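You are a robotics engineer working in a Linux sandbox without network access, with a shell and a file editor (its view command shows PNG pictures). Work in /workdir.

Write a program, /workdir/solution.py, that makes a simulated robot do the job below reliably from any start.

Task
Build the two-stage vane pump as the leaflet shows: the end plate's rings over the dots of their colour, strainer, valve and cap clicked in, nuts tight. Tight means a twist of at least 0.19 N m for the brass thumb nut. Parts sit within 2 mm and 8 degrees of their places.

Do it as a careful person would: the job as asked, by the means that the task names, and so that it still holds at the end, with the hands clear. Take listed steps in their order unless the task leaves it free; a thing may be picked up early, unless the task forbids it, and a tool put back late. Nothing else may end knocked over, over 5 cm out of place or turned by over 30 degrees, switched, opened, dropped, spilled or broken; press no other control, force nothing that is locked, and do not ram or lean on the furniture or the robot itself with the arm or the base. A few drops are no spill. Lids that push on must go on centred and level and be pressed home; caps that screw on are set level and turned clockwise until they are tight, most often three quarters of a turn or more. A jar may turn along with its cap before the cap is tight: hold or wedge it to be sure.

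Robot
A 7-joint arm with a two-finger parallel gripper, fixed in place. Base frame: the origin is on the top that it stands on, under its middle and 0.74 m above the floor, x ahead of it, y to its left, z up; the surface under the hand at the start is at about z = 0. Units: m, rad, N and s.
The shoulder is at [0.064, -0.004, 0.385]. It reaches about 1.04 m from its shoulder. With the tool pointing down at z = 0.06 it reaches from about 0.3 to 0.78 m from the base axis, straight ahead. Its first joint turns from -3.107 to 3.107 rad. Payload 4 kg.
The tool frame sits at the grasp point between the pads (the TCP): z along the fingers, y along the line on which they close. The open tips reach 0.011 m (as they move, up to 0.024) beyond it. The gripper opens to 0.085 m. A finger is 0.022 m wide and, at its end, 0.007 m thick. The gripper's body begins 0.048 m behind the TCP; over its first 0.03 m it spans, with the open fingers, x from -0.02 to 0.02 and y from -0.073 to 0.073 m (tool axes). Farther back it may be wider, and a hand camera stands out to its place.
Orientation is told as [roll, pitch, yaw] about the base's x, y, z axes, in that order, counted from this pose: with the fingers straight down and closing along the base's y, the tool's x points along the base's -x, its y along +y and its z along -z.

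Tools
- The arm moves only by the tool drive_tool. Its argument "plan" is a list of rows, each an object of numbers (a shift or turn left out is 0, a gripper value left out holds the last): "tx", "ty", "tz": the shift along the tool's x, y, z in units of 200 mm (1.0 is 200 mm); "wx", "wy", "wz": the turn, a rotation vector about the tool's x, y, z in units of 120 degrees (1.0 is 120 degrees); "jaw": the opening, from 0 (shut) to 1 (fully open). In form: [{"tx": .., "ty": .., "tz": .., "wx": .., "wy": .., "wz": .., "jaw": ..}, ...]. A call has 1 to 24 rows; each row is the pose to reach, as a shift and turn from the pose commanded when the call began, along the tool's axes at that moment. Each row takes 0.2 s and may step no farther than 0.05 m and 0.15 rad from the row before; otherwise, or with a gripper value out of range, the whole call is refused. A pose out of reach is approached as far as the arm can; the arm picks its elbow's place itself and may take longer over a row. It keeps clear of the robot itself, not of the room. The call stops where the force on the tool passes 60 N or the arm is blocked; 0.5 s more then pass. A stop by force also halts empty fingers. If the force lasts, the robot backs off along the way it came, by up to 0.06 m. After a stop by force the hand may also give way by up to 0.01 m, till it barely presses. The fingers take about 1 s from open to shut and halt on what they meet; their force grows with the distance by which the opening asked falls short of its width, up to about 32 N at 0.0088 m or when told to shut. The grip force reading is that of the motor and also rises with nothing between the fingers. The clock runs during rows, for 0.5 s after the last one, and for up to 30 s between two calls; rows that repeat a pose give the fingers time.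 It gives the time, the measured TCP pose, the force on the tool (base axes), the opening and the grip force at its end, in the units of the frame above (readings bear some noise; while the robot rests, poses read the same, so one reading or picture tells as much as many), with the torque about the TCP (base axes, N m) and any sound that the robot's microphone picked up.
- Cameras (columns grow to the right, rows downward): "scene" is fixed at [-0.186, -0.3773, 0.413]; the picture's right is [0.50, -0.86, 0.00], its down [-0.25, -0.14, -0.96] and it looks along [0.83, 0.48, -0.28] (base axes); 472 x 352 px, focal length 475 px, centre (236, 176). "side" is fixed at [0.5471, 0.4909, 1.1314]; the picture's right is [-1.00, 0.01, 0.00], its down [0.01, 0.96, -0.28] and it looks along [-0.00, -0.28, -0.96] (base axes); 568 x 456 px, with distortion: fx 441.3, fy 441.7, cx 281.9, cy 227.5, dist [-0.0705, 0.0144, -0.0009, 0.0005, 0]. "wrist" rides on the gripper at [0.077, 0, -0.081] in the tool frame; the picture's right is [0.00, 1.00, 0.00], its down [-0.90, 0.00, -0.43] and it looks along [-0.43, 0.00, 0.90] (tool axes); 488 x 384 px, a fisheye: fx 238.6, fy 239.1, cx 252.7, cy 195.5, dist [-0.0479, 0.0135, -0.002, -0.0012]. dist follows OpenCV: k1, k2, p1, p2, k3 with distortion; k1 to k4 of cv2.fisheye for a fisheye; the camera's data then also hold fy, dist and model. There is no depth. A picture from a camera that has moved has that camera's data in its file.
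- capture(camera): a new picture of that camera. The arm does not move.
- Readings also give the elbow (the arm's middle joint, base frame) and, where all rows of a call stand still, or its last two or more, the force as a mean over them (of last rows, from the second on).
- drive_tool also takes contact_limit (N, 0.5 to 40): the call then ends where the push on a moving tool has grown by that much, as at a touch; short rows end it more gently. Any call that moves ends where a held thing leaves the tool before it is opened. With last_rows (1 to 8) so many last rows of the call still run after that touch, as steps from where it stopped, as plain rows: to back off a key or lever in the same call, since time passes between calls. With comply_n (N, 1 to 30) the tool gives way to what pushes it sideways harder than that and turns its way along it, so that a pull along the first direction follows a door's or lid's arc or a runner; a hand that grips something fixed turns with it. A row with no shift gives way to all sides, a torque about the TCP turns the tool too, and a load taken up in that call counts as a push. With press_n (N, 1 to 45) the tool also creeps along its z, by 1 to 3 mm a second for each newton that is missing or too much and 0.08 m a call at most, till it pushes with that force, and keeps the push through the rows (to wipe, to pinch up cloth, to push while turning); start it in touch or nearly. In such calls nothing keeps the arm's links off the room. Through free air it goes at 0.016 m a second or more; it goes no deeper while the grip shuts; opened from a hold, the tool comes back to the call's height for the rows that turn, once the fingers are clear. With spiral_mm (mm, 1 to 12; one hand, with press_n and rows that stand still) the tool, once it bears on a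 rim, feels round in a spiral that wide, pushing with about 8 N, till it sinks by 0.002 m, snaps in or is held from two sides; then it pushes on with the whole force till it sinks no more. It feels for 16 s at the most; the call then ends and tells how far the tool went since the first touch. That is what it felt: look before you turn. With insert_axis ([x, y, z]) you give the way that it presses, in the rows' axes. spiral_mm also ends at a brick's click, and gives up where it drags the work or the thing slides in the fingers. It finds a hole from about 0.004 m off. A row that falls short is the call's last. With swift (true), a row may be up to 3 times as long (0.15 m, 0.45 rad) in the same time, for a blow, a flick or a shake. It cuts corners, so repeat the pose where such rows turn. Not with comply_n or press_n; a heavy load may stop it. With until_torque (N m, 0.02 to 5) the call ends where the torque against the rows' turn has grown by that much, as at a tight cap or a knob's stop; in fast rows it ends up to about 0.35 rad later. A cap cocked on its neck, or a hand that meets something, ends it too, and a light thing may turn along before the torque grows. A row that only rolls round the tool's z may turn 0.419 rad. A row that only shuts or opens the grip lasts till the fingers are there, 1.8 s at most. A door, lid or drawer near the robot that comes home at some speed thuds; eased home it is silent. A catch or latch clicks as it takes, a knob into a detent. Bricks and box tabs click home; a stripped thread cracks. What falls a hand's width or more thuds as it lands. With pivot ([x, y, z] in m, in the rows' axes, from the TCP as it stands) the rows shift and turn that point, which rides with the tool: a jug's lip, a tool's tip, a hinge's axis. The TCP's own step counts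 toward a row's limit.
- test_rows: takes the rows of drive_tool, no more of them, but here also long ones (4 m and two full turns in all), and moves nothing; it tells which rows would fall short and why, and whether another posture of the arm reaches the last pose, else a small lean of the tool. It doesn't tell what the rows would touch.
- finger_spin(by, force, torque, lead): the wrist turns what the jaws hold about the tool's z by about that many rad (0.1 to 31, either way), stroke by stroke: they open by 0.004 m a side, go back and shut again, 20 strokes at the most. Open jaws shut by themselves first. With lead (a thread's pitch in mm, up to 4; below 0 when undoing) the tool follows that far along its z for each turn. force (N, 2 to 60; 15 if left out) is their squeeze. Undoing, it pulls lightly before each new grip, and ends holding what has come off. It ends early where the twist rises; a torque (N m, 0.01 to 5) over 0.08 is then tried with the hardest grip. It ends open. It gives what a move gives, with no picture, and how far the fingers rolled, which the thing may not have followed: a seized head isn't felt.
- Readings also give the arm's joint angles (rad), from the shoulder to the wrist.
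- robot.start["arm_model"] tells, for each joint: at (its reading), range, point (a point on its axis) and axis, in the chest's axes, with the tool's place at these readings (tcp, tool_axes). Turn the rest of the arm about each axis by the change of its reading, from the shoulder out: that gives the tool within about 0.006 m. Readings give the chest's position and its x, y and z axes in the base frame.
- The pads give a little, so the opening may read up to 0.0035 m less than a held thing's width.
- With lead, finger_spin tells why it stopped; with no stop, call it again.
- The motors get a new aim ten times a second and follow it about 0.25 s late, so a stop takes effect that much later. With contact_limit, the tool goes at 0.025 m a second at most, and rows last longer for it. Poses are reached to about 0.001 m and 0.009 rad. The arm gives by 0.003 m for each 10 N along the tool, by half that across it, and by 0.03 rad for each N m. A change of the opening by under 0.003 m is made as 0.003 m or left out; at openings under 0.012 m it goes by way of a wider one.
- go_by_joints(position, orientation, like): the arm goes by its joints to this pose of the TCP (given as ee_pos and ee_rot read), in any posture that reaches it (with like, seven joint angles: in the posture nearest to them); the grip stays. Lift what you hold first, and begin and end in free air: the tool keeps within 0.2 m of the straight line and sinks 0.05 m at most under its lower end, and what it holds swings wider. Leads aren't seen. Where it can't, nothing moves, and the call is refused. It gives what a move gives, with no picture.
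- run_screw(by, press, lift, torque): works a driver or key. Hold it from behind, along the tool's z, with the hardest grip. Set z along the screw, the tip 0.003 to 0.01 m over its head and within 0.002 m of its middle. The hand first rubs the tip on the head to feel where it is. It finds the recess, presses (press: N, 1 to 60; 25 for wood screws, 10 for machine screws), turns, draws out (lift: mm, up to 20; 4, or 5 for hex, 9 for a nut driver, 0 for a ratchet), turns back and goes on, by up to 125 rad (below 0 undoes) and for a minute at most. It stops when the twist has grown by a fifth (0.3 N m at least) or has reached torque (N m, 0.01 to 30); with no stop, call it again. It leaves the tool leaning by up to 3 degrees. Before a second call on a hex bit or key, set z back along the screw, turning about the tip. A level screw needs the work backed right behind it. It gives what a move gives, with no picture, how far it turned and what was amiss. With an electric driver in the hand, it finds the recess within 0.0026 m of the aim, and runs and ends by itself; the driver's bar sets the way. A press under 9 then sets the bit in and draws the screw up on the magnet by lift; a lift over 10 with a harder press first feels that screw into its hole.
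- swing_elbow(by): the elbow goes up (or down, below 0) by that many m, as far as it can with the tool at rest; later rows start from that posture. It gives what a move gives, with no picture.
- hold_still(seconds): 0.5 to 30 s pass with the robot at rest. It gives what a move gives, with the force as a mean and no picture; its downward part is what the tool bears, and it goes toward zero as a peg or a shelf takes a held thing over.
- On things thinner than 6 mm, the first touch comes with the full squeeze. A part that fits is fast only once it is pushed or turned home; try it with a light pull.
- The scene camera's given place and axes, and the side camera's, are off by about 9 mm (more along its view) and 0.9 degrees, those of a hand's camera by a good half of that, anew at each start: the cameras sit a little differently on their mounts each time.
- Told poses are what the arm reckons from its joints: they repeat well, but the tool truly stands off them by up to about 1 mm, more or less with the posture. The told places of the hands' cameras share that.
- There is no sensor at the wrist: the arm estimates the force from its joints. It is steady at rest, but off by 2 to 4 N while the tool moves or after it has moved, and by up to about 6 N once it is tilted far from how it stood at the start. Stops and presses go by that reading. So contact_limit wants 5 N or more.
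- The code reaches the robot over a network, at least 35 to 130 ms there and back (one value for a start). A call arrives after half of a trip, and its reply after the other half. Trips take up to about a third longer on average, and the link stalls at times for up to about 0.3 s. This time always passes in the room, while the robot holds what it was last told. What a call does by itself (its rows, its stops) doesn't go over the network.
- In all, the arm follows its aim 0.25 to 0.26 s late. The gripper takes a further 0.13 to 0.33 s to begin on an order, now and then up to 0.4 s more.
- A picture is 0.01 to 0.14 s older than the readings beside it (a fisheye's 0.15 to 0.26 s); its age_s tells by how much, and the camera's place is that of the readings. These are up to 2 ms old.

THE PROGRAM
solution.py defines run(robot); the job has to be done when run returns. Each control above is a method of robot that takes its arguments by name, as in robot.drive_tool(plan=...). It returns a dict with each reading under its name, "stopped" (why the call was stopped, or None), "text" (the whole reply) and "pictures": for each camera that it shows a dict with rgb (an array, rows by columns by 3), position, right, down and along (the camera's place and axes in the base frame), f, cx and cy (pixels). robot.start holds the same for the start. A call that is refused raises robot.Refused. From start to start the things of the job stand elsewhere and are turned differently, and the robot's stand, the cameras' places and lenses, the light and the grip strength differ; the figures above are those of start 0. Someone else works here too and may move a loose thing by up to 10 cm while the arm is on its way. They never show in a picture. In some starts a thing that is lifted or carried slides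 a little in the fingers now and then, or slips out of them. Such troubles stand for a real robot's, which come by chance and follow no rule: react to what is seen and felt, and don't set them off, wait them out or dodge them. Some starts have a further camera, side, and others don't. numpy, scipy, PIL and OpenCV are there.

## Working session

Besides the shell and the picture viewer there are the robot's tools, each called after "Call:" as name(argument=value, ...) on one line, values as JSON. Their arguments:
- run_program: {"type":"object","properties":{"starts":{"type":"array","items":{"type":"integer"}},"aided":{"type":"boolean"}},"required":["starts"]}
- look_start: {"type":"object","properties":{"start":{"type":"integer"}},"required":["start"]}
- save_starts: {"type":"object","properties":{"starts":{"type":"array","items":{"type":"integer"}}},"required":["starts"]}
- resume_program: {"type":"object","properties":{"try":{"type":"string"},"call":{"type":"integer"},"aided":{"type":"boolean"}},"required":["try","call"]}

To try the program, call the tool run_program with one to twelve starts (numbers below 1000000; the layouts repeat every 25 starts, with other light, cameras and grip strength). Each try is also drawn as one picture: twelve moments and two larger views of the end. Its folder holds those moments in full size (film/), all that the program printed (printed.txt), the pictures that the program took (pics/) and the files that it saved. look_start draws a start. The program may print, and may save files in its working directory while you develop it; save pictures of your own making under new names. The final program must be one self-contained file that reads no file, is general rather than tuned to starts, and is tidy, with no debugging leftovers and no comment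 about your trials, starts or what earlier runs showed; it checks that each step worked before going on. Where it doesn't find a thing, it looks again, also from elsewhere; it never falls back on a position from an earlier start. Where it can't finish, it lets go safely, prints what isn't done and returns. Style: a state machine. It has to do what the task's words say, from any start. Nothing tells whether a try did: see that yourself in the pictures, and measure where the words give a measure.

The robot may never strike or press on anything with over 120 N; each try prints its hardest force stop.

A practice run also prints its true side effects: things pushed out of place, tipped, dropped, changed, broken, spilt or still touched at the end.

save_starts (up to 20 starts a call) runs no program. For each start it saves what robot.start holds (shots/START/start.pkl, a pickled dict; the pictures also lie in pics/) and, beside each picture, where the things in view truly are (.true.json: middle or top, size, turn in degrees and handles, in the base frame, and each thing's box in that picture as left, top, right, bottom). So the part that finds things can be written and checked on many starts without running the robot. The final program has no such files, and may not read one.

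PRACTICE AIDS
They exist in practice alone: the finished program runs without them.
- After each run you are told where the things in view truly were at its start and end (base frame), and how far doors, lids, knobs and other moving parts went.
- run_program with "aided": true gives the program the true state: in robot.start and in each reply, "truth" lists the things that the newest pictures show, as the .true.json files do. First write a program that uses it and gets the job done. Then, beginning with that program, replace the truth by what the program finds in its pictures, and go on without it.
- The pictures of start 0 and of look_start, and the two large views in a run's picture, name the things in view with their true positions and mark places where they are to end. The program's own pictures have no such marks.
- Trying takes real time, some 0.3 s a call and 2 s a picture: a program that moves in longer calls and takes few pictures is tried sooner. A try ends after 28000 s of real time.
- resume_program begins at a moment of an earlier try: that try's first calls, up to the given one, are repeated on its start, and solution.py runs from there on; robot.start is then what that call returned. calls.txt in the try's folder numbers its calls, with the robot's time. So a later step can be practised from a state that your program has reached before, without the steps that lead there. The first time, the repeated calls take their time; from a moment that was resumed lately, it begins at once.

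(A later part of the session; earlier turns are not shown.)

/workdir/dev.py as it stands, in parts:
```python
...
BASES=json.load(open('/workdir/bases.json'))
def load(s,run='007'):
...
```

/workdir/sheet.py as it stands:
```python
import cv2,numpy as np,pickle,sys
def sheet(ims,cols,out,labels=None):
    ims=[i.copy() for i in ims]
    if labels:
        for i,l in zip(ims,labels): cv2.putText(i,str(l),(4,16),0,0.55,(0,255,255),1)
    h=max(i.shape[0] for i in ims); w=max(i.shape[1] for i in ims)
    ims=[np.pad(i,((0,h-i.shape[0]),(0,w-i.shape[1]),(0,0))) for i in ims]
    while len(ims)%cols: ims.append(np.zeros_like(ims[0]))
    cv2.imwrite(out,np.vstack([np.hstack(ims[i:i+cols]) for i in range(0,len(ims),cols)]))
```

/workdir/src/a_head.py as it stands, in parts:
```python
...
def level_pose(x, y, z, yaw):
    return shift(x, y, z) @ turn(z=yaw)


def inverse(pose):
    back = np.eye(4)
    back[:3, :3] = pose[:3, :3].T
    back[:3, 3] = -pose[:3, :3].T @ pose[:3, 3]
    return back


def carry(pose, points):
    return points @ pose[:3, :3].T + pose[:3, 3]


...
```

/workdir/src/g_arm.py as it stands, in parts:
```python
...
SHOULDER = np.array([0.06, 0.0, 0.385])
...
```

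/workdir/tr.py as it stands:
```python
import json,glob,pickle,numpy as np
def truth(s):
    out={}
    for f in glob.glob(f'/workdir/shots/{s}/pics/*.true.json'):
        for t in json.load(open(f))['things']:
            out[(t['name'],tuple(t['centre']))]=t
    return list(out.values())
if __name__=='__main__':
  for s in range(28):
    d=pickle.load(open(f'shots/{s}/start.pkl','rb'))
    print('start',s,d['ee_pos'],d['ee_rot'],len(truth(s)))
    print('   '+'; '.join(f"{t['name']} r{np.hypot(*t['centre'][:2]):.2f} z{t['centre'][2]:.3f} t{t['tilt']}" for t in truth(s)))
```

```bash
cd /workdir && tail -60 runs/042_start58/log.txt | cut -c1-220; echo ------; grep -n "TROUBLE\|surveyed" runs/042_start58/log.txt | cut -c1-220; echo -----; tail -32 runs/042_start59/log.txt | cut -c1-200
```

```text
   [537 1064s] shown 0.00
   [537 1064s] hover short vane sup 0.70 n 129 merit 0.34 [-0.  -0.1 -0. ] [ 0.   0.  -2.9] 
grasp [537 1064s real 1469 cpu 505] short vane
   [542 1071s] gripped 0.0/10.0 25.1 [ 3.99  0.   41.77] [-1.2 -2.5  5.8]
   [543 1072s] TROUBLE the fingers haven't got the short vane 
recover [543 1072s real 1471 cpu 505] short vane
survey [547 1079s real 1473 cpu 505] short vane
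   [586 1130s] surveyed 13 missing [] ['short vane 0.68 lying']
choose [586 1130s real 1510 cpu 526] short vane
approach [586 1130s real 1638 cpu 653] short vane
   [586 1130s] plan short vane hold [ 4.41  0.   37.7 ] up [ 0.42  0.   -0.91] False 0.018
   [592 1175s] shown 0.00
   [592 1175s] hover short vane sup 0.00 n 0 merit 0.00 [-1.   2.8  0. ] [-0. -0.  4.] 
   [592 1175s] TROUBLE the short vane isn't where it was 
recover [592 1175s real 1649 cpu 657] short vane
survey [595 1180s real 1649 cpu 657] short vane
   [634 1234s] surveyed 13 missing [] ['short vane 0.67 lying']
choose [634 1234s real 1695 cpu 686] short vane
approach [634 1234s real 1824 cpu 814] short vane
   [634 1234s] plan short vane hold [ 5.41  0.   33.7 ] up [ 0.42  0.   -0.91] False 0.028
   [640 1278s] shown 0.00
   [640 1278s] hover short vane sup 0.00 n 0 merit 0.00 [-0.3  1.8  0. ] [-0.  -0.   2.3] 
   [640 1278s] TROUBLE the short vane isn't where it was 
recover [640 1278s real 1836 cpu 817] short vane
survey [643 1283s real 1838 cpu 817] short vane
   [682 1336s] surveyed 13 missing [] ['short vane 0.66 lying']
choose [682 1336s real 1879 cpu 838] short vane
approach [682 1336s real 2019 cpu 978] short vane
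   [682 1336s] plan short vane hold [-4.   -8.5  24.42] up [-0.  1.  0.] False 0.035
   [687 1376s] shown 1.00
   [687 1376s] hover short vane sup 0.76 n 67 merit 0.67 [-0.  -0.1 -0. ] [-0.  -0.   1.3] 
grasp [687 1376s real 2027 cpu 979] short vane
   [690 1382s] gripped 17.7/17.0 35.0 [-5.59 -8.5  22.58] [-0.6 -0.8  5.3]
bring [692 1384s real 2030 cpu 979] short vane
   [697 1394s] hand short vane sup 0.65 n 42  [-0.7 -0.  -0.5] [-0.   0.8  0. ] 
set_down [697 1394s real 2035 cpu 979] short vane
   [699 1397s] set down 0.750240776003917 [ 1.  -1.7 -0.1]
choose [701 1400s real 2037 cpu 979] short vane
approach [701 1400s real 2173 cpu 1113] short vane
   [701 1400s] plan short vane hold [-2.    0.   36.01] up [ 0.71 -0.   -0.71] False 0.028
   [706 1438s] shown 1.00
   [706 1438s] hover short vane sup 0.77 n 78 merit 0.67 [-0.8 -0.6 -0. ] [ 0.   0.  -1.7] 
grasp [706 1438s real 2181 cpu 1114] short vane
   [708 1442s] touch -2.0289224829600423 [-1.6 -2.4  1.4]
   [710 1445s] gripped 9.7/10.0 35.0 [-2.63  0.   35.28] [-1.2 -2.1  0.1]
bring [712 1447s real 2183 cpu 1114] short vane
   [714 1458s] TROUBLE the arm was stopped on its way stopped: the held thing left the tool; the commanded pose is now the measured one
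recover [714 1458s real 2188 cpu 1116] short vane
survey [718 1464s real 2190 cpu 1116] short vane
   [758 1524s] surveyed 13 missing [] ['short vane 0.58 lying']
choose [758 1524s real 2230 cpu 1136] short vane
approach [758 1524s real 2456 cpu 1338] short vane
   [758 1524s] plan short vane hold [ 5.51  0.   38.62] up [ 0.29  0.   -0.96] False 0.018
   [776 1599s] shown 0.00
   [776 1599s] hover short vane sup 0.62 n 87 merit 0.12 [-0.7  3.8  0. ] [ 0.   0.  -6.3] 
grasp [776 1599s real 2479 cpu 1344] short vane
   [782 1607s] touch 12.625218899270713 [-1.2 -1.2  0.5]
   [782 1607s] TROUBLE the hand met something stopped in row 5: the force on the tool changed by as much as was asked; the commanded pose now lies on the row's line, as far along as the tool got
recover [782 1607s real 2491 cpu 1344] short vane
retreat [785 1612s real 2496 cpu 1344] short vane
------
9:   [57 103s] surveyed 15 missing [] []
13:   [69 156s] TROUBLE there is no free way 
16:   [114 230s] surveyed 13 missing [] ['short vane 0.39 standing']
20:   [128 283s] TROUBLE there is no free way 
23:   [180 370s] surveyed 13 missing [] ['spacer 0.39 standing', 'tall vane 0.38 standing']
29:   [185 410s] TROUBLE the tall vane isn't where it was 
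32:   [229 473s] surveyed 13 missing [] []
167:   [423 816s] TROUBLE the arm was stopped on its way heard: thud | stopped in row 8: the held thing left the tool; the commanded pose is now the measured one
170:   [467 877s] surveyed 13 missing [] ['short vane 0.65 lying']
178:   [477 924s] TROUBLE the hand met something stopped in row 3: the force on the tool changed by as much as was asked; the commanded pose now lies on the row's line, as far along as the tool got
181:   [519 989s] surveyed 13 missing [] ['short vane 0.64 lying']
189:   [543 1072s] TROUBLE the fingers haven't got the short vane 
192:   [586 1130s] surveyed 13 missing [] ['short vane 0.68 lying']
198:   [592 1175s] TROUBLE the short vane isn't where it was 
201:   [634 1234s] surveyed 13 missing [] ['short vane 0.67 lying']
207:   [640 1278s] TROUBLE the short vane isn't where it was 
210:   [682 1336s] surveyed 13 missing [] ['short vane 0.66 lying']
231:   [714 1458s] TROUBLE the arm was stopped on its way stopped: the held thing left the tool; the commanded pose is now the measured one
234:   [758 1524s] surveyed 13 missing [] ['short vane 0.58 lying']
242:   [782 1607s] TROUBLE the hand met something stopped in row 5: the force on the tool changed by as much as was asked; the commanded pose now lies on the row's line, as far along as the tool got
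-----
recover [893 1886s real 1684 cpu 319] nut
survey [897 1892s real 1685 cpu 319] nut
   [936 1950s] surveyed 13 missing ['nut'] []
choose [936 1950s real 1722 cpu 332] nut
   [936 1950s] TROUBLE the nut isn't to be seen 
recover [936 1950s real 1722 cpu 332] nut
survey [939 1964s real 1725 cpu 332] nut
   [978 2024s] surveyed 13 missing ['nut'] []
choose [978 2024s real 1763 cpu 345] nut
   [978 2024s] TROUBLE the nut isn't to be seen 
recover [978 2024s real 1763 cpu 345] nut
survey [981 2038s real 1765 cpu 345] nut
   [1020 2098s] surveyed 13 missing ['nut'] []
choose [1020 2098s real 1801 cpu 358] nut
   [1020 2098s] TROUBLE the nut isn't to be seen 
recover [1020 2098s real 1801 cpu 358] nut
survey [1023 2112s real 1804 cpu 358] nut
   [1062 2172s] surveyed 13 missing ['nut'] []
choose [1062 2172s real 1840 cpu 371] nut
   [1062 2172s] TROUBLE the nut isn't to be seen 
recover [1062 2172s real 1840 cpu 371] nut
survey [1065 2187s real 1842 cpu 371] nut
   [1104 2247s] surveyed 13 missing ['nut'] []
choose [1104 2247s real 1876 cpu 383] nut
   [1104 2247s] TROUBLE the nut isn't to be seen 
recover [1104 2247s real 1876 cpu 383] nut
survey [1107 2261s real 1878 cpu 383] nut
   [1146 2322s] surveyed 13 missing ['nut'] []
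choose [1146 2322s real 1914 cpu 398] nut
   [1146 2322s] TROUBLE the nut isn't to be seen 
recover [1146 2322s real 1914 cpu 398] nut
retreat [1149 2339s real 1917 cpu 398] nut
```

```bash
cd /workdir && cat src/c_models.py | head -180; cat ed.py; cat t63.py
```

```text
# ---------------------------------------------------------------------------------------------
# The things of the job
# ---------------------------------------------------------------------------------------------

STUD_X, PORT_X, SHAFT_Y, VANE_X = 46, 26, -2.6, 14.7
LEAFLET_LEAN = 29.6 * DEG


def slab(height, *more):
    """A layer of the pump's stack, with its two stud holes."""
    return Shape(Block(116, 53.8, 0, height, corner=12),
                 *(disc(7.2, -1, height + 1, x, kind=HOLE) for x in (-STUD_X, STUD_X)),
                 *more, step=2.5)


def stator(height):
    return slab(height, disc(42.6, -1, height + 1, kind=HOLE))


def rotor(height):
    return Shape(disc(35.6, 0, height), Block(8.6, 11.6, -1, height + 1, kind=HOLE),
                 *(Block(12, 5.6, -1, height + 1, x, kind=HOLE) for x in (-15.1, 15.1)))


def plug(stem, length, head, height, bevel):
    return Shape(disc(stem, 0, length), disc(head, length, height - bevel),
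                 disc(head - 2 * bevel, height - bevel, height, kind=BEVEL), step=1.2)


SHAPES = {
    "base": Shape(Block(170.4, 90.4, 0, 7.2), Block(115.7, 53.3, 7.2, 38, corner=12),
                  Block(8, 11, 38, 95, 0, SHAFT_Y), Block(5, 8, 95, 97.7, 0, SHAFT_Y, 0, BEVEL),
                  *(disc(5.6, 38, 132, x) for x in (-STUD_X, STUD_X)), step=3),
    "valve holder": Shape(Block(124, 40, 0, 12, corner=4), disc(21.8, -1, 13, 40, kind=HOLE),
                          disc(9, -1, 13, 0, kind=HOLE), disc(12.6, -1, 13, -40, kind=HOLE),
                          step=2.5),
    "vane holder": Shape(Block(124, 39.6, 0, 8), Block(124, 23.8, 8, 14),
                         *(Block(11.2, 6.2, 8, 15, x, kind=HOLE) for x in (-45, -15, 15, 45)),
                         step=2.5),
    "plate rest": Shape(*(Block(8, 160, 0, 12, x) for x in (-34, 34)), Block(60, 12, 0, 6),
                        step=2.5),
    "leaflet": Shape(Block(420, 3, 5, 303), step=8),
    "robot stand": Shape(Block(212, 348, 60, 100, 15, 42), disc(220, 0, 60),
                         disc(100, 100, 450, 60), disc(80, 100, 700, -55, 165), step=50),
    "tall rotor": rotor(29.4),
    "short rotor": rotor(17.4),
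    "tall stator": stator(30),
    "short stator": stator(18),
    "tall vane": Shape(Block(10, 4.9, 0, 29), step=1.2),
    "short vane": Shape(Block(10, 4.9, 0, 17), step=1.2),
    "middle plate": slab(8, disc(21.8, -1, 9, kind=HOLE)),
    "end plate": slab(10, disc(21.8, -1, 11, kind=HOLE), disc(12.7, -1, 11, -PORT_X, kind=HOLE),
                      disc(9.1, -1, 11, PORT_X, kind=HOLE),
                      *(disc(20.5, 10, 10, x, kind=PAINT) for x in (-PORT_X, PORT_X))),
    "cap": plug(20.6, 5, 26.8, 18, 1.2),
    "valve": plug(7.7, 8, 16.8, 22, 3.3),
    "strainer": plug(11.4, 8, 16.8, 22, 0.8),
    "spacer": Shape(disc(14, 0, 16), disc(7, -1, 17, kind=HOLE), step=1.2),
    "nut": Shape(disc(14, 0, 3), disc(24.6, 3, 14), disc(6.3, -1, 15, kind=HOLE)),
}

ROUND = {"tall rotor", "short rotor", "cap", "valve", "strainer", "spacer", "nut"}
PLUGS = {"cap", "valve", "strainer"}
VANES = {"tall vane", "short vane"}
ONE_WAY_UP = PLUGS | {"end plate", "nut"}
PAINT_OF = {"base": "teal", "end plate": "teal", "tall vane": "brown", "short vane": "brown",
            "valve": "red", "strainer": "blue", "nut": "brass"}
GRIP_BAND = {"cap": (5, 16.8), "valve": (8, 18.7), "strainer": (8, 21.2), "nut": (3, 14)}

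RING_POINTS = np.array([(PORT_X + 8.3 * np.cos(a), 8.3 * np.sin(a), 10.1) for a in range(19)]) * MM
DOT_POINTS = np.array([(x, y, z) for x in range(30, 41, 2) for y in (-26.8, 26.8)
                       for z in range(17, 28, 2)]) * MM


def repeat_angle(kind):
    """The turn about its axis after which a part looks the same; zero for any turn."""
    if kind == "end plate":
        return 2 * np.pi
    return 0.0 if kind in ROUND and "rotor" not in kind else np.pi


@dataclass(eq=False)
class Body:
    """A shape at a pose."""
    kind: str
    pose: np.ndarray
    shape: Shape = None

    def __post_init__(self):
        self.shape = self.shape or SHAPES[self.kind]

    @property
    def middle(self):
        return carry(self.pose, self.shape.middle)

    @property
    def skin(self):
        return carry(self.pose, self.shape.skin)

    @property
    def bottom(self):
        return self.skin[:, 2].min()

    def distance(self, points):
        return self.shape.distance(carry(inverse(self.pose), points))

    def hides(self, points, eye, margin=-0.02 * MM):
        back = inverse(self.pose)
        return self.shape.hides(carry(back, points), carry(back, eye), margin)


STANDING, LYING, INVERTED = "standing", "lying", "inverted"


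def attitude(part):
    if abs(part.pose[2, 2]) < 0.7:
        return LYING
    return INVERTED if part.kind in ONE_WAY_UP and part.pose[2, 2] < 0 else STANDING


def is_askew(part):
    upright = np.abs(part.pose[2, :3])
    if part.kind in ROUND:
        upright = np.array([np.hypot(*upright[:2]), upright[2]])
    return upright.max() < np.cos(4 * DEG)


def resting(kind, pose, spot):
    """The pose, turned like the one given, of a part that rests with its middle over a spot."""
    body = Body(kind, pose)
    return shift(*spot[:2] - body.middle[:2], spot[2] - body.bottom) @ pose


def flipped(kind, pose):
    return pose @ shift(z=SHAPES[kind].height) @ turn(x=np.pi)


# ---------------------------------------------------------------------------------------------
# The hand (in the tool frame)
# ---------------------------------------------------------------------------------------------

FULL_GAP, PAD_HALF_WIDTH = 85 * MM, 11 * MM
HAND_BODY = Shape(disc(76, -310, -96), Block(28, 76, -96, -62), Block(26, 46, -62, -46),
                  Block(22, 38, -114, -78, -41), Block(40, 36, -114, -73, 80),
                  Block(30, 12, -122, -98, 50), Block(46, 92, -158, -135, 55), step=50)
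FINGER = Shape(Block(22, 7, -37.5, 0, 0, 3.5), Block(21, 13, -40, -6, 0, 6.5),
               Block(28, 18, -52, -37.5, 0, 9), Block(20, 32, -50, -37, 0, 16), step=50)
INNER_LINK = Shape(Block(39, 12, -5, 63), step=50)
OUTER_LINK = Shape(Block(30, 13, -6, 54), step=50)


def tip_reach(gap):
    """How far the fingertips stand beyond the tool point at an opening."""
    return np.sqrt((57.5 * MM) ** 2 - (gap / 2 - 5.7 * MM) ** 2) - 33 * MM


@lru_cache(maxsize=None)
def hand_bodies(gap):
    """The hand's pieces at an opening: its body, then three for each finger."""
    def link(shape, start, end):
        return shape, shift(0, *start) @ turn(x=-np.arctan2(end[0] - start[0], end[1] - start[1]))

    tip = tip_reach(gap)
    swing = np.arccos((gap / 2 - 5.7 * MM) / (57.5 * MM)) - np.arctan2(44, 37)
    crank = np.array([30.6, -83.5]) * MM + 31.8 * MM * heading(swing - 0.13)
    pieces = [(FINGER, shift(0, gap / 2, tip)),
              link(INNER_LINK, (13.2 * MM, -77.5 * MM), (gap / 2 + 7.5 * MM, tip - 44.5 * MM)),
              link(OUTER_LINK, crank, (gap / 2 + 25.5 * MM, tip - 45 * MM))]
    return [Body("hand", np.eye(4), HAND_BODY)] + [
        Body("hand", side @ pose, shape)
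        for side in (np.eye(4), turn(z=np.pi)) for shape, pose in pieces]

def sub(p,*pairs):
    p='/workdir/'+p; s=open(p).read()
    for a,b in zip(pairs[::2],pairs[1::2]):
        assert s.count(a)==1,(p,a,s.count(a)); s=s.replace(a,b)
    open(p,'w').write(s)
def between(p,a,b,new):
    """replace from the start of a up to (not including) b"""
    p='/workdir/'+p; s=open(p).read(); assert s.count(a)==1,(a,s.count(a)); i=s.index(a); j=s.index(b,i) if b else len(s)
    open(p,'w').write(s[:i]+new+s[j:])
from dev import *
def survey(run,n):
    d=pickle.load(open(f'runs/{run}/sur{n}.pkl','rb')); cam=Camera.__new__(Camera); cam.__dict__.update(d['views'][-1]['cam'])
    return [unsmall(w,cam) for w in d['views']],Body('base',d['base']),Body('leaflet',d['leaflet']),[Body(*b) for b in d['built']],[Body(*b) for b in d['things']]
if __name__=='__main__':
  run=sys.argv[1]; kind=sys.argv[2]
  for f in sorted(glob.glob(f'runs/{run}/st/*.pkl'),key=lambda f:int(f.split('/')[-1][:-4])):
    a=state(f)
    new=[b for b in a.things if kind in b.kind]
    key=a.surveys
    if key!=globals().get('last'):
        print(f.split('/')[-1],'sur',key,[(b.kind,(b.middle/MM).round().astype(int).tolist(),attitude(b)[:3],round(getattr(b,'merit',0),2)) for b in new]); last=key
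```

```bash
cd /workdir && sed -n 1,45p runs/042_start58/log.txt | cut -c1-220; sed -n 160,190p runs/042_start58/log.txt | cut -c1-220; cat dev.py; ls runs/042_start59/ runs/042_start59/film | head -40
```

```text
find_base [0 0s real 0 cpu 1] tall rotor
   [2 1s] base 0.7140204678002703
overlook [2 1s real 6 cpu 4] tall rotor
   [11 32s] overlook 0.6216707859371363 0.7796119590540286 0.8464290751215789
read_dots [11 32s real 29 cpu 8] tall rotor
   [26 62s] dots 1 0.7463857280217703 8
survey [26 62s real 57 cpu 9] tall rotor
   [57 103s] calibrated [-4.83  5.06 -8.7  -0.31  0.82 -0.05  0.    0.   -0.17 -0.05  0.07  0.7 ] 0.7261783302997336
   [57 103s] surveyed 15 missing [] []
choose [57 103s real 456 cpu 86] tall rotor
approach [57 103s real 516 cpu 100] tall rotor
   [57 103s] plan short vane hold [10.  0. 29.] up [-0.  0. -1.] False 0.018
   [69 156s] TROUBLE there is no free way 
recover [69 156s real 548 cpu 109] tall rotor
survey [72 167s real 552 cpu 109] tall rotor
   [114 230s] surveyed 13 missing [] ['short vane 0.39 standing']
choose [114 230s real 628 cpu 140] tall rotor
approach [114 230s real 642 cpu 152] tall rotor
   [114 230s] plan short vane hold [10.  0. 29.] up [-0.  0. -1.] False 0.018
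   [128 283s] TROUBLE there is no free way 
recover [128 283s real 677 cpu 165] tall rotor
survey [131 298s real 683 cpu 165] tall rotor
   [180 370s] surveyed 13 missing [] ['spacer 0.39 standing', 'tall vane 0.38 standing']
choose [180 370s real 783 cpu 196] tall rotor
approach [180 370s real 825 cpu 219] tall rotor
   [180 370s] plan tall vane hold [10.   0.  30.5] up [-0.  0. -1.] False 0.018
   [185 410s] shown 0.20
   [185 410s] hover tall vane sup 0.45 n 17 merit 0.00 [2.6 2.7 0. ] [-0.  -0.   4.4] 
   [185 410s] TROUBLE the tall vane isn't where it was 
recover [185 410s real 837 cpu 220] tall rotor
survey [188 415s real 839 cpu 220] tall rotor
   [229 473s] surveyed 13 missing [] []
choose [229 473s real 932 cpu 254] tall rotor
approach [229 473s real 932 cpu 254] tall rotor
   [229 473s] plan tall rotor hold [ 0.02 -0.01 29.41] up [-0.  0. -1.] True 0.054
   [233 509s] shown 1.00
   [233 509s] hover tall rotor sup 0.58 n 244 merit 0.46 [0.  0.3 0. ] [ 0.  0. -1.] 
grasp [233 509s real 943 cpu 255] tall rotor
   [236 514s] gripped 35.9/35.6 34.3 [-0.28 -0.   29.79] [-0.5 -1.1 -1.1]
bring [238 517s real 946 cpu 255] tall rotor
   [242 522s] hand tall rotor sup 0.62 n 218  [-1.4  0.6  0.3] [ 0.   1.3 -0.3] 
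insert [242 522s real 950 cpu 255] tall rotor
   [243 524s] settled [-0.2  0.  64.4] [ 0.4 -1.4 -2.5]
   [244 527s] down [ 1.1  0.6 -0.4] [ 0.  -2.4 -2.7] stopped in row 14: the force on the tool changed by as much as was asked; the commanded pose now lies on the row's line, as far along as the tool got
release [244 527s real 952 cpu 255] tall rotor
approach [413 794s real 1126 cpu 270] short vane
   [413 794s] plan short vane hold [-5.47 -0.01 34.78] up [ 0.17  0.   -0.98] True 0.023
   [417 805s] shown 1.00
   [417 805s] hover short vane sup 0.80 n 78 merit 0.61 [-0.2 -0.  -0. ] [ 0.   0.  -4.7] 
grasp [417 805s real 1131 cpu 270] short vane
   [420 811s] gripped 5.1/4.9 32.7 [-5.29 -0.   34.18] [-0.3 -0.9 -0.2]
bring [422 813s real 1133 cpu 270] short vane
   [423 816s] TROUBLE the arm was stopped on its way heard: thud | stopped in row 8: the held thing left the tool; the commanded pose is now the measured one
recover [423 816s real 1136 cpu 271] short vane
survey [427 821s real 1138 cpu 271] short vane
   [467 877s] surveyed 13 missing [] ['short vane 0.65 lying']
choose [467 877s real 1185 cpu 291] short vane
approach [467 877s real 1245 cpu 340] short vane
   [467 877s] plan short vane hold [-5.51  0.   31.12] up [-0.29  0.   -0.96] False 0.028
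   [473 919s] shown 1.00
   [473 919s] hover short vane sup 0.61 n 78 merit 0.50 [-0.5  0.1 -0. ] [-0.  -0.   8.9] 
grasp [473 919s real 1256 cpu 342] short vane
   [477 924s] touch 20.635874578950613 [-2.4 -0.3  3.2]
   [477 924s] TROUBLE the hand met something stopped in row 3: the force on the tool changed by as much as was asked; the commanded pose now lies on the row's line, as far along as the tool got
recover [477 924s real 1259 cpu 342] short vane
survey [480 929s real 1264 cpu 343] short vane
   [519 989s] surveyed 13 missing [] ['short vane 0.64 lying']
choose [519 989s real 1309 cpu 367] short vane
approach [519 989s real 1449 cpu 500] short vane
   [519 989s] plan short vane hold [ 5.51  0.   39.12] up [ 0.29  0.   -0.96] False 0.018
   [537 1064s] shown 0.00
   [537 1064s] hover short vane sup 0.70 n 129 merit 0.34 [-0.  -0.1 -0. ] [ 0.   0.  -2.9] 
grasp [537 1064s real 1469 cpu 505] short vane
   [542 1071s] gripped 0.0/10.0 25.1 [ 3.99  0.   41.77] [-1.2 -2.5  5.8]
   [543 1072s] TROUBLE the fingers haven't got the short vane 
recover [543 1072s real 1471 cpu 505] short vane
import glob,pickle,sys,time,importlib
for f in sorted(glob.glob('/workdir/src/[a-w]_*.py')): exec(compile(open(f).read(),f,'exec'))
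from sheet import sheet
from tr import truth
def start_camera(d):
    am=d['arm_model']; tool=shift(*d['ee_pos']); tool[:3,:3]=Rotation.from_matrix(np.array(am['tool_axes']).T).as_matrix()
    return Camera(d['pictures']['wrist'],tool)
def draw(view,bodies,scale=3,crop=None,others=True,gamma=0.8):
    im=cv2.resize((255*unpacked(view.image)[...,::-1]**gamma).astype(np.uint8),None,fx=scale,fy=scale,interpolation=cv2.INTER_CUBIC)
    allp=[]
    for b in bodies:
        P,_=view.edge_points(b,[o for o in bodies if o is not b] if others else ())
        if len(P)==0: continue
        uv=(view.project(carry(b.pose,P))+0.5)*scale-0.5; allp.append(uv)
        for u,v in uv: cv2.circle(im,(int(round(u)),int(round(v))),1 if scale>2.5 else 0,(255,0,255),-1)
    if crop is not None:
        c=(view.project(bodies[0].middle)*scale).astype(int); h=int(crop*scale)
        im=np.pad(im,((h,h),(h,h),(0,0))); c=np.clip(c,0,np.array(im.shape[1::-1])-2*h); im=im[c[1]:c[1]+2*h,c[0]:c[0]+2*h]
    return im
def ortho(view,pose,w,h,res=0.2,z=0):
    X,Y=np.meshgrid(np.arange(-w/2,w/2,res),-np.arange(-h/2,h/2,res))
    P=carry(pose,np.stack([X,Y,X*0+z],-1)*MM); uv=view.project(P).astype('f4')
    return (255*np.clip(cv2.remap(unpacked(view.image),uv,None,cv2.INTER_CUBIC),0,1)[...,::-1]**0.7).astype(np.uint8)
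import json
BASES=json.load(open('/workdir/bases.json'))
def load(s,run='007'):
    d=pickle.load(open(f'/workdir/runs/{run}_start{s}/data.pkl','rb')); cam=start_camera(d['start'])
    vs={}
    for x in d['views']:
        v=View(cam,x['pic'],x['gap']); v.name=x['name']; v.joints=x['joints']; vs[x['name']]=v
    tr={}
    for x in d['views']:
        for t in x.get('truth') or []: tr[(t['name'],tuple(t['centre']))]=t
    return cam,vs,list(tr.values())
def dimfit(obs,make,dims,sig,reaches=(3,2,2,1.5,1.5),pose_sig=(3,3,3,1,1,1),others=()):
    """obs: list of [view, pose]; each gets its own pose correction. dims: dict"""
    keys=[k for k in dims if sig.get(k,0)>0]; dims=dict(dims); d0=dict(dims)
    ps=np.array(pose_sig)*np.repeat([MM,DEG],3); acc=np.zeros((len(obs),6))
    for reach in reaches:
        S=make(**dims); Sd=[make(**{**dims,k:dims[k]+1e-3}) for k in keys]
        J=[];r=[];w=[]
        for i,(v,T) in enumerate(obs):
            eye=carry(inverse(T),v.eye); P,t=S.edges(eye); seen=~S.hides(P,eye); seen[seen]=v.sees(carry(T,P[seen]),others)
            C=inverse(v.pose)@T; px,n=pixels_and_normals(v.camera,C,P[seen],t[seen]); st,g=v.edge_steps(px,n,reach)
            Ji=np.zeros((len(px),len(keys)+6*len(obs)))
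            for j,s in enumerate(Sd):
                Q=s.edges(eye)[0]
                if len(Q)==len(P): Ji[:,j]=((v.camera.project(carry(C,Q[seen]))-px)*n).sum(1)*1e3*sig[keys[j]]
            for j in range(6): Ji[:,len(keys)+6*i+j]=((v.camera.project(carry(C@nudge(np.eye(6)[j]*ps[j]*1e-3),P[seen]))-px)*n).sum(1)*1e3
            J.append(Ji);r.append(st);w.append(g)
        J=np.vstack(J);r=np.hstack(r);w=np.hstack(w); x=np.zeros(J.shape[1]); cur=np.r_[[(dims[k]-d0[k])/sig[k] for k in keys],acc.ravel()]
        for c in np.array([.8,.5,.35,.3])*reach:
            W=w/(1+((r-J@x)/c)**2)**2; H=J.T@(J*W[:,None])+np.eye(len(x)); x=np.linalg.solve(H,J.T@(W*r)-cur)
        for j,k in enumerate(keys): dims[k]+=x[j]*sig[k]
        for i,o in enumerate(obs):
            dx=x[len(keys)+6*i:][:6]; acc[i]+=dx; o[1]=o[1]@nudge(dx*ps)
    sup=(w*np.exp(-.5*((r-J@x)/.6)**2)).mean()
    return dims,sup
MOUNT0=nudge(np.r_[np.array([-3.76,-0.61,-9.2])*MM,np.array([-0.46,0.53,-0.29])*DEG])
def close0(name,cam=None):
    if cam is None:
        cam=start_camera(pickle.load(open('/workdir/shots/0/start.pkl','rb'))); cam.mount=cam.told_mount@MOUNT0
    d=pickle.load(open(f'/workdir/runs/005_start0/{name}.pkl','rb')); v=View(cam,d['pic'],0.085); v.name=name; v.truth=d['truth']; return v
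def gridded(im,w,h,res,every=10):
    im=im.copy()
    for k in range(-20,21):
        x=int(round((w/2+k*every)/res)); y=int(round((h/2+k*every)/res))
        if 0<=x<im.shape[1]: im[:6 if k else 14,x]=(0,255,255); im[-6 if k else -14:,x]=(0,255,255)
        if 0<=y<im.shape[0]: im[y,:6 if k else 14]=(0,255,255); im[y,-6 if k else -14:]=(0,255,255)
    return im
def shape_named(k): return SHAPES[k]
class _U(pickle.Unpickler):
    def find_class(s,m,n): return globals()[n] if m=='<run_path>' else super().find_class(m,n)
def state(f):
    name,d=_U(open(f,'rb')).load(); a=Assembler.__new__(Assembler); a.__dict__.update(d); a.say=print; a.state=name; return a
np.set_printoptions(precision=2,suppress=True,linewidth=200)
exec(open('/workdir/x_aid.py').read().split('def _find_base')[0])
def data(s):
    """calibrated camera, views, base, leaflet, truth bodies from the newest collecting run of a start"""
    f=sorted(glob.glob(f'/workdir/runs/0[1-9][0-9]_start{s}/data.pkl'))[-1]; d=pickle.load(open(f,'rb'))
    cam=Camera.__new__(Camera); cam.__dict__.update(d['cam'])
    def mk(w):
        T=w['tool']@cam.told_mount; v=View(cam,dict(rgb=w['image'],position=T[:3,3],right=T[:3,0],down=T[:3,1],along=T[:3,2]),w['gap']); return v
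    if not d.get('recal'):
        B=Body('base',d['base']); calibrate(B,[mk(w) for w in d['cal']+d['sur']]); d['base']=B.pose; d['cam']=cam.__dict__; d['recal']=True
        L=Body('leaflet',d['leaflet']); refine(L,[mk(w) for w in d['sur']],[B],doubt=(5,5,0,0,0,2)); d['leaflet']=L.pose; pickle.dump(d,open(f,'wb'))
    th=[]
    for t in d['truth']:
        b=from_truth(t,d['base'][2,3])
        if b: b.t=t; th.append(b)
    return [mk(w) for w in d['cal']],[mk(w) for w in d['sur']],Body('base',d['base']),Body('leaflet',d['leaflet']),th
def pics(run):
    """the wrist views that a run took"""
    s=int(run.split('start')[1]); out=[]; cam=None
    for f in sorted(glob.glob(f'/workdir/runs/{run}/pics/*_wrist.png')):
        j=json.load(open(f[:-4]+'.json')); j['rgb']=cv2.imread(f)[...,::-1]
        if cam is None: cam=start_camera(pickle.load(open(f'/workdir/shots/{s}/start.pkl','rb')))
        out.append(View(cam,j,0.0853))
    return out

SETS=[0,1,2,3,4,5,6,8,9,10,11,12,13,14,16,18,20,23]

def unsmall(w,cam=None):
    if cam is None: cam=Camera.__new__(Camera); cam.__dict__.update(w['cam'])
    T=w['tool']@cam.told_mount; return View(cam,dict(rgb=w['image'],position=T[:3,3],right=T[:3,0],down=T[:3,1],along=T[:3,2]),w['gap'])
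def kept(f):
    d=pickle.load(open(f,'rb')); return unsmall(d['view']),Body(*d['part']),[Body(*o) for o in d['others']],d['expected']
runs/042_start59/:
calls.txt
film
film.png
k
legs.txt
log.txt
pics
printed.txt
solution.py
st
sur1.pkl
sur10.pkl
sur11.pkl
sur12.pkl
sur2.pkl
sur3.pkl
sur4.pkl
sur5.pkl
sur6.pkl
sur7.pkl
sur8.pkl
sur9.pkl

runs/042_start59/film:
00_0s.png
01_58s.png
02_139s.png
03_192s.png
04_302s.png
05_485s.png
06_778s.png
07_1009s.png
08_1253s.png
09_1483s.png
10_1926s.png
11_2342s.png
```

View /workdir/runs/042_start59/film/11_2342s.png

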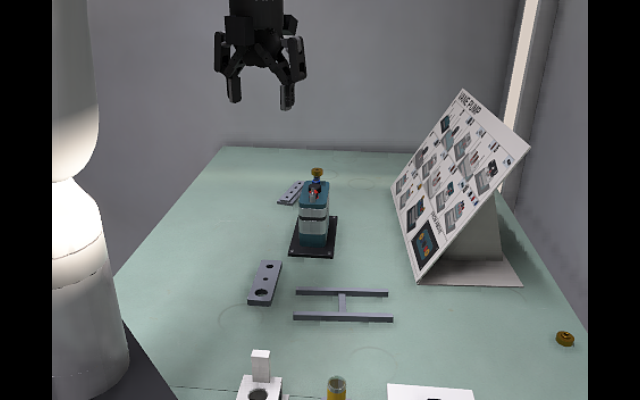

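```bash
cd /workdir && python3 -c "
import json,numpy as np
B=json.load(open('bases.json'))
for k,v in B.items(): print(k,np.round(v,2) if not isinstance(v,dict) else v)
" | head -30; ls shots | head -40 | tr '\n' ' '; ls shots/9/pics; cat sheet.py
```

```text
0 [ 0.52  0.18 -2.35]
1 [ 0.48  0.2  -2.36]
2 [ 0.49  0.14 -2.38]
3 [ 0.24 -0.52  2.36]
4 [ 0.48  0.13 -2.35]
5 [ 0.46  0.1  -2.35]
6 [ 0.49  0.13 -2.35]
7 [ 0.51  0.16 -2.36]
8 [ 0.55  0.2  -2.34]
9 [ 0.56  0.21 -2.35]
10 [ 0.56  0.21 -2.36]
11 [ 0.56  0.21 -2.39]
12 [ 0.56  0.2  -2.36]
13 [ 0.44  0.1  -2.32]
14 [ 0.52  0.17 -2.35]
15 [ 0.48  0.21 -2.36]
16 [ 0.52  0.16 -2.34]
17 [ 0.52  0.16 -2.36]
18 [ 0.48  0.13 -2.35]
19 [ 0.41  0.06 -2.33]
20 [ 0.49  0.21 -2.37]
21 [ 0.52  0.16 -2.35]
22 [ 0.45  0.1  -2.37]
23 [ 0.54 -0.25  3.14]
24 [ 0.49  0.2  -2.34]
0 1 10 11 12 13 14 15 16 17 18 19 2 20 21 22 23 24 25 26 27 3 4 5 6 7 8 9 000_scene.json
000_scene.png
000_scene.true.json
000_side.json
000_side.png
000_side.true.json
000_wrist.json
000_wrist.png
000_wrist.true.json
import cv2,numpy as np,pickle,sys
def sheet(ims,cols,out,labels=None):
    ims=[i.copy() for i in ims]
    if labels:
        for i,l in zip(ims,labels): cv2.putText(i,str(l),(4,16),0,0.55,(0,255,255),1)
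    h=max(i.shape[0] for i in ims); w=max(i.shape[1] for i in ims)
    ims=[np.pad(i,((0,h-i.shape[0]),(0,w-i.shape[1]),(0,0))) for i in ims]
    while len(ims)%cols: ims.append(np.zeros_like(ims[0]))
    cv2.imwrite(out,np.vstack([np.hstack(ims[i:i+cols]) for i in range(0,len(ims),cols)]))
```

```bash
cd /workdir && export OMP_NUM_THREADS=1 && cat > t70.py <<'E'
from dev import *
ims=[];labs=[]
for s in [0,3,9,13,19,23]:
    d=pickle.load(open(f'shots/{s}/start.pkl','rb'))
    b=BASES[str(s)]; F=level_pose(b[0],b[1],0,b[2])
    X,Y=np.meshgrid(np.arange(-1.1,1.1,0.004),-np.arange(-0.7,0.7,0.004))
    P=carry(F,np.stack([X,Y,X*0],-1)); acc=np.zeros((*X.shape,3),np.uint8)
    for c in ['scene','side']:
        if c not in d['pictures']: continue
        p=d['pictures'][c]; R=np.array([p['right'],p['down'],p['along']]); Q=(P-p['position'])@R.T
        xy=Q[...,:2]/np.maximum(Q[...,2:],1e-3)
        if 'dist' in p: r2=(xy**2).sum(-1,keepdims=True); xy=xy*(1+p['dist'][0]*r2+p['dist'][1]*r2**2)
        uv=(xy*p['f']+[p['cx'],p['cy']]).astype('f4'); im=cv2.remap(p['rgb'][...,::-1].copy(),uv,None,1)
        m=im.sum(2)>0; acc[m]=im[m]
    for x in np.arange(-1,1.01,0.2):
        for y in np.arange(-0.6,0.61,0.2): cv2.circle(acc,(int((x+1.1)/0.004),int((0.7-y)/0.004)),2,(0,0,255),-1)
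    q=carry(inverse(F),SHOULDER); cv2.circle(acc,(int((q[0]+1.1)/0.004),int((0.7-q[1])/0.004)),int(0.985/0.004),(0,255,255),1)
    ims.append(acc);labs.append(s)
sheet(ims,2,'v/bench.png',labs)
E
python3 t70.py
```

```text
(no output)
```

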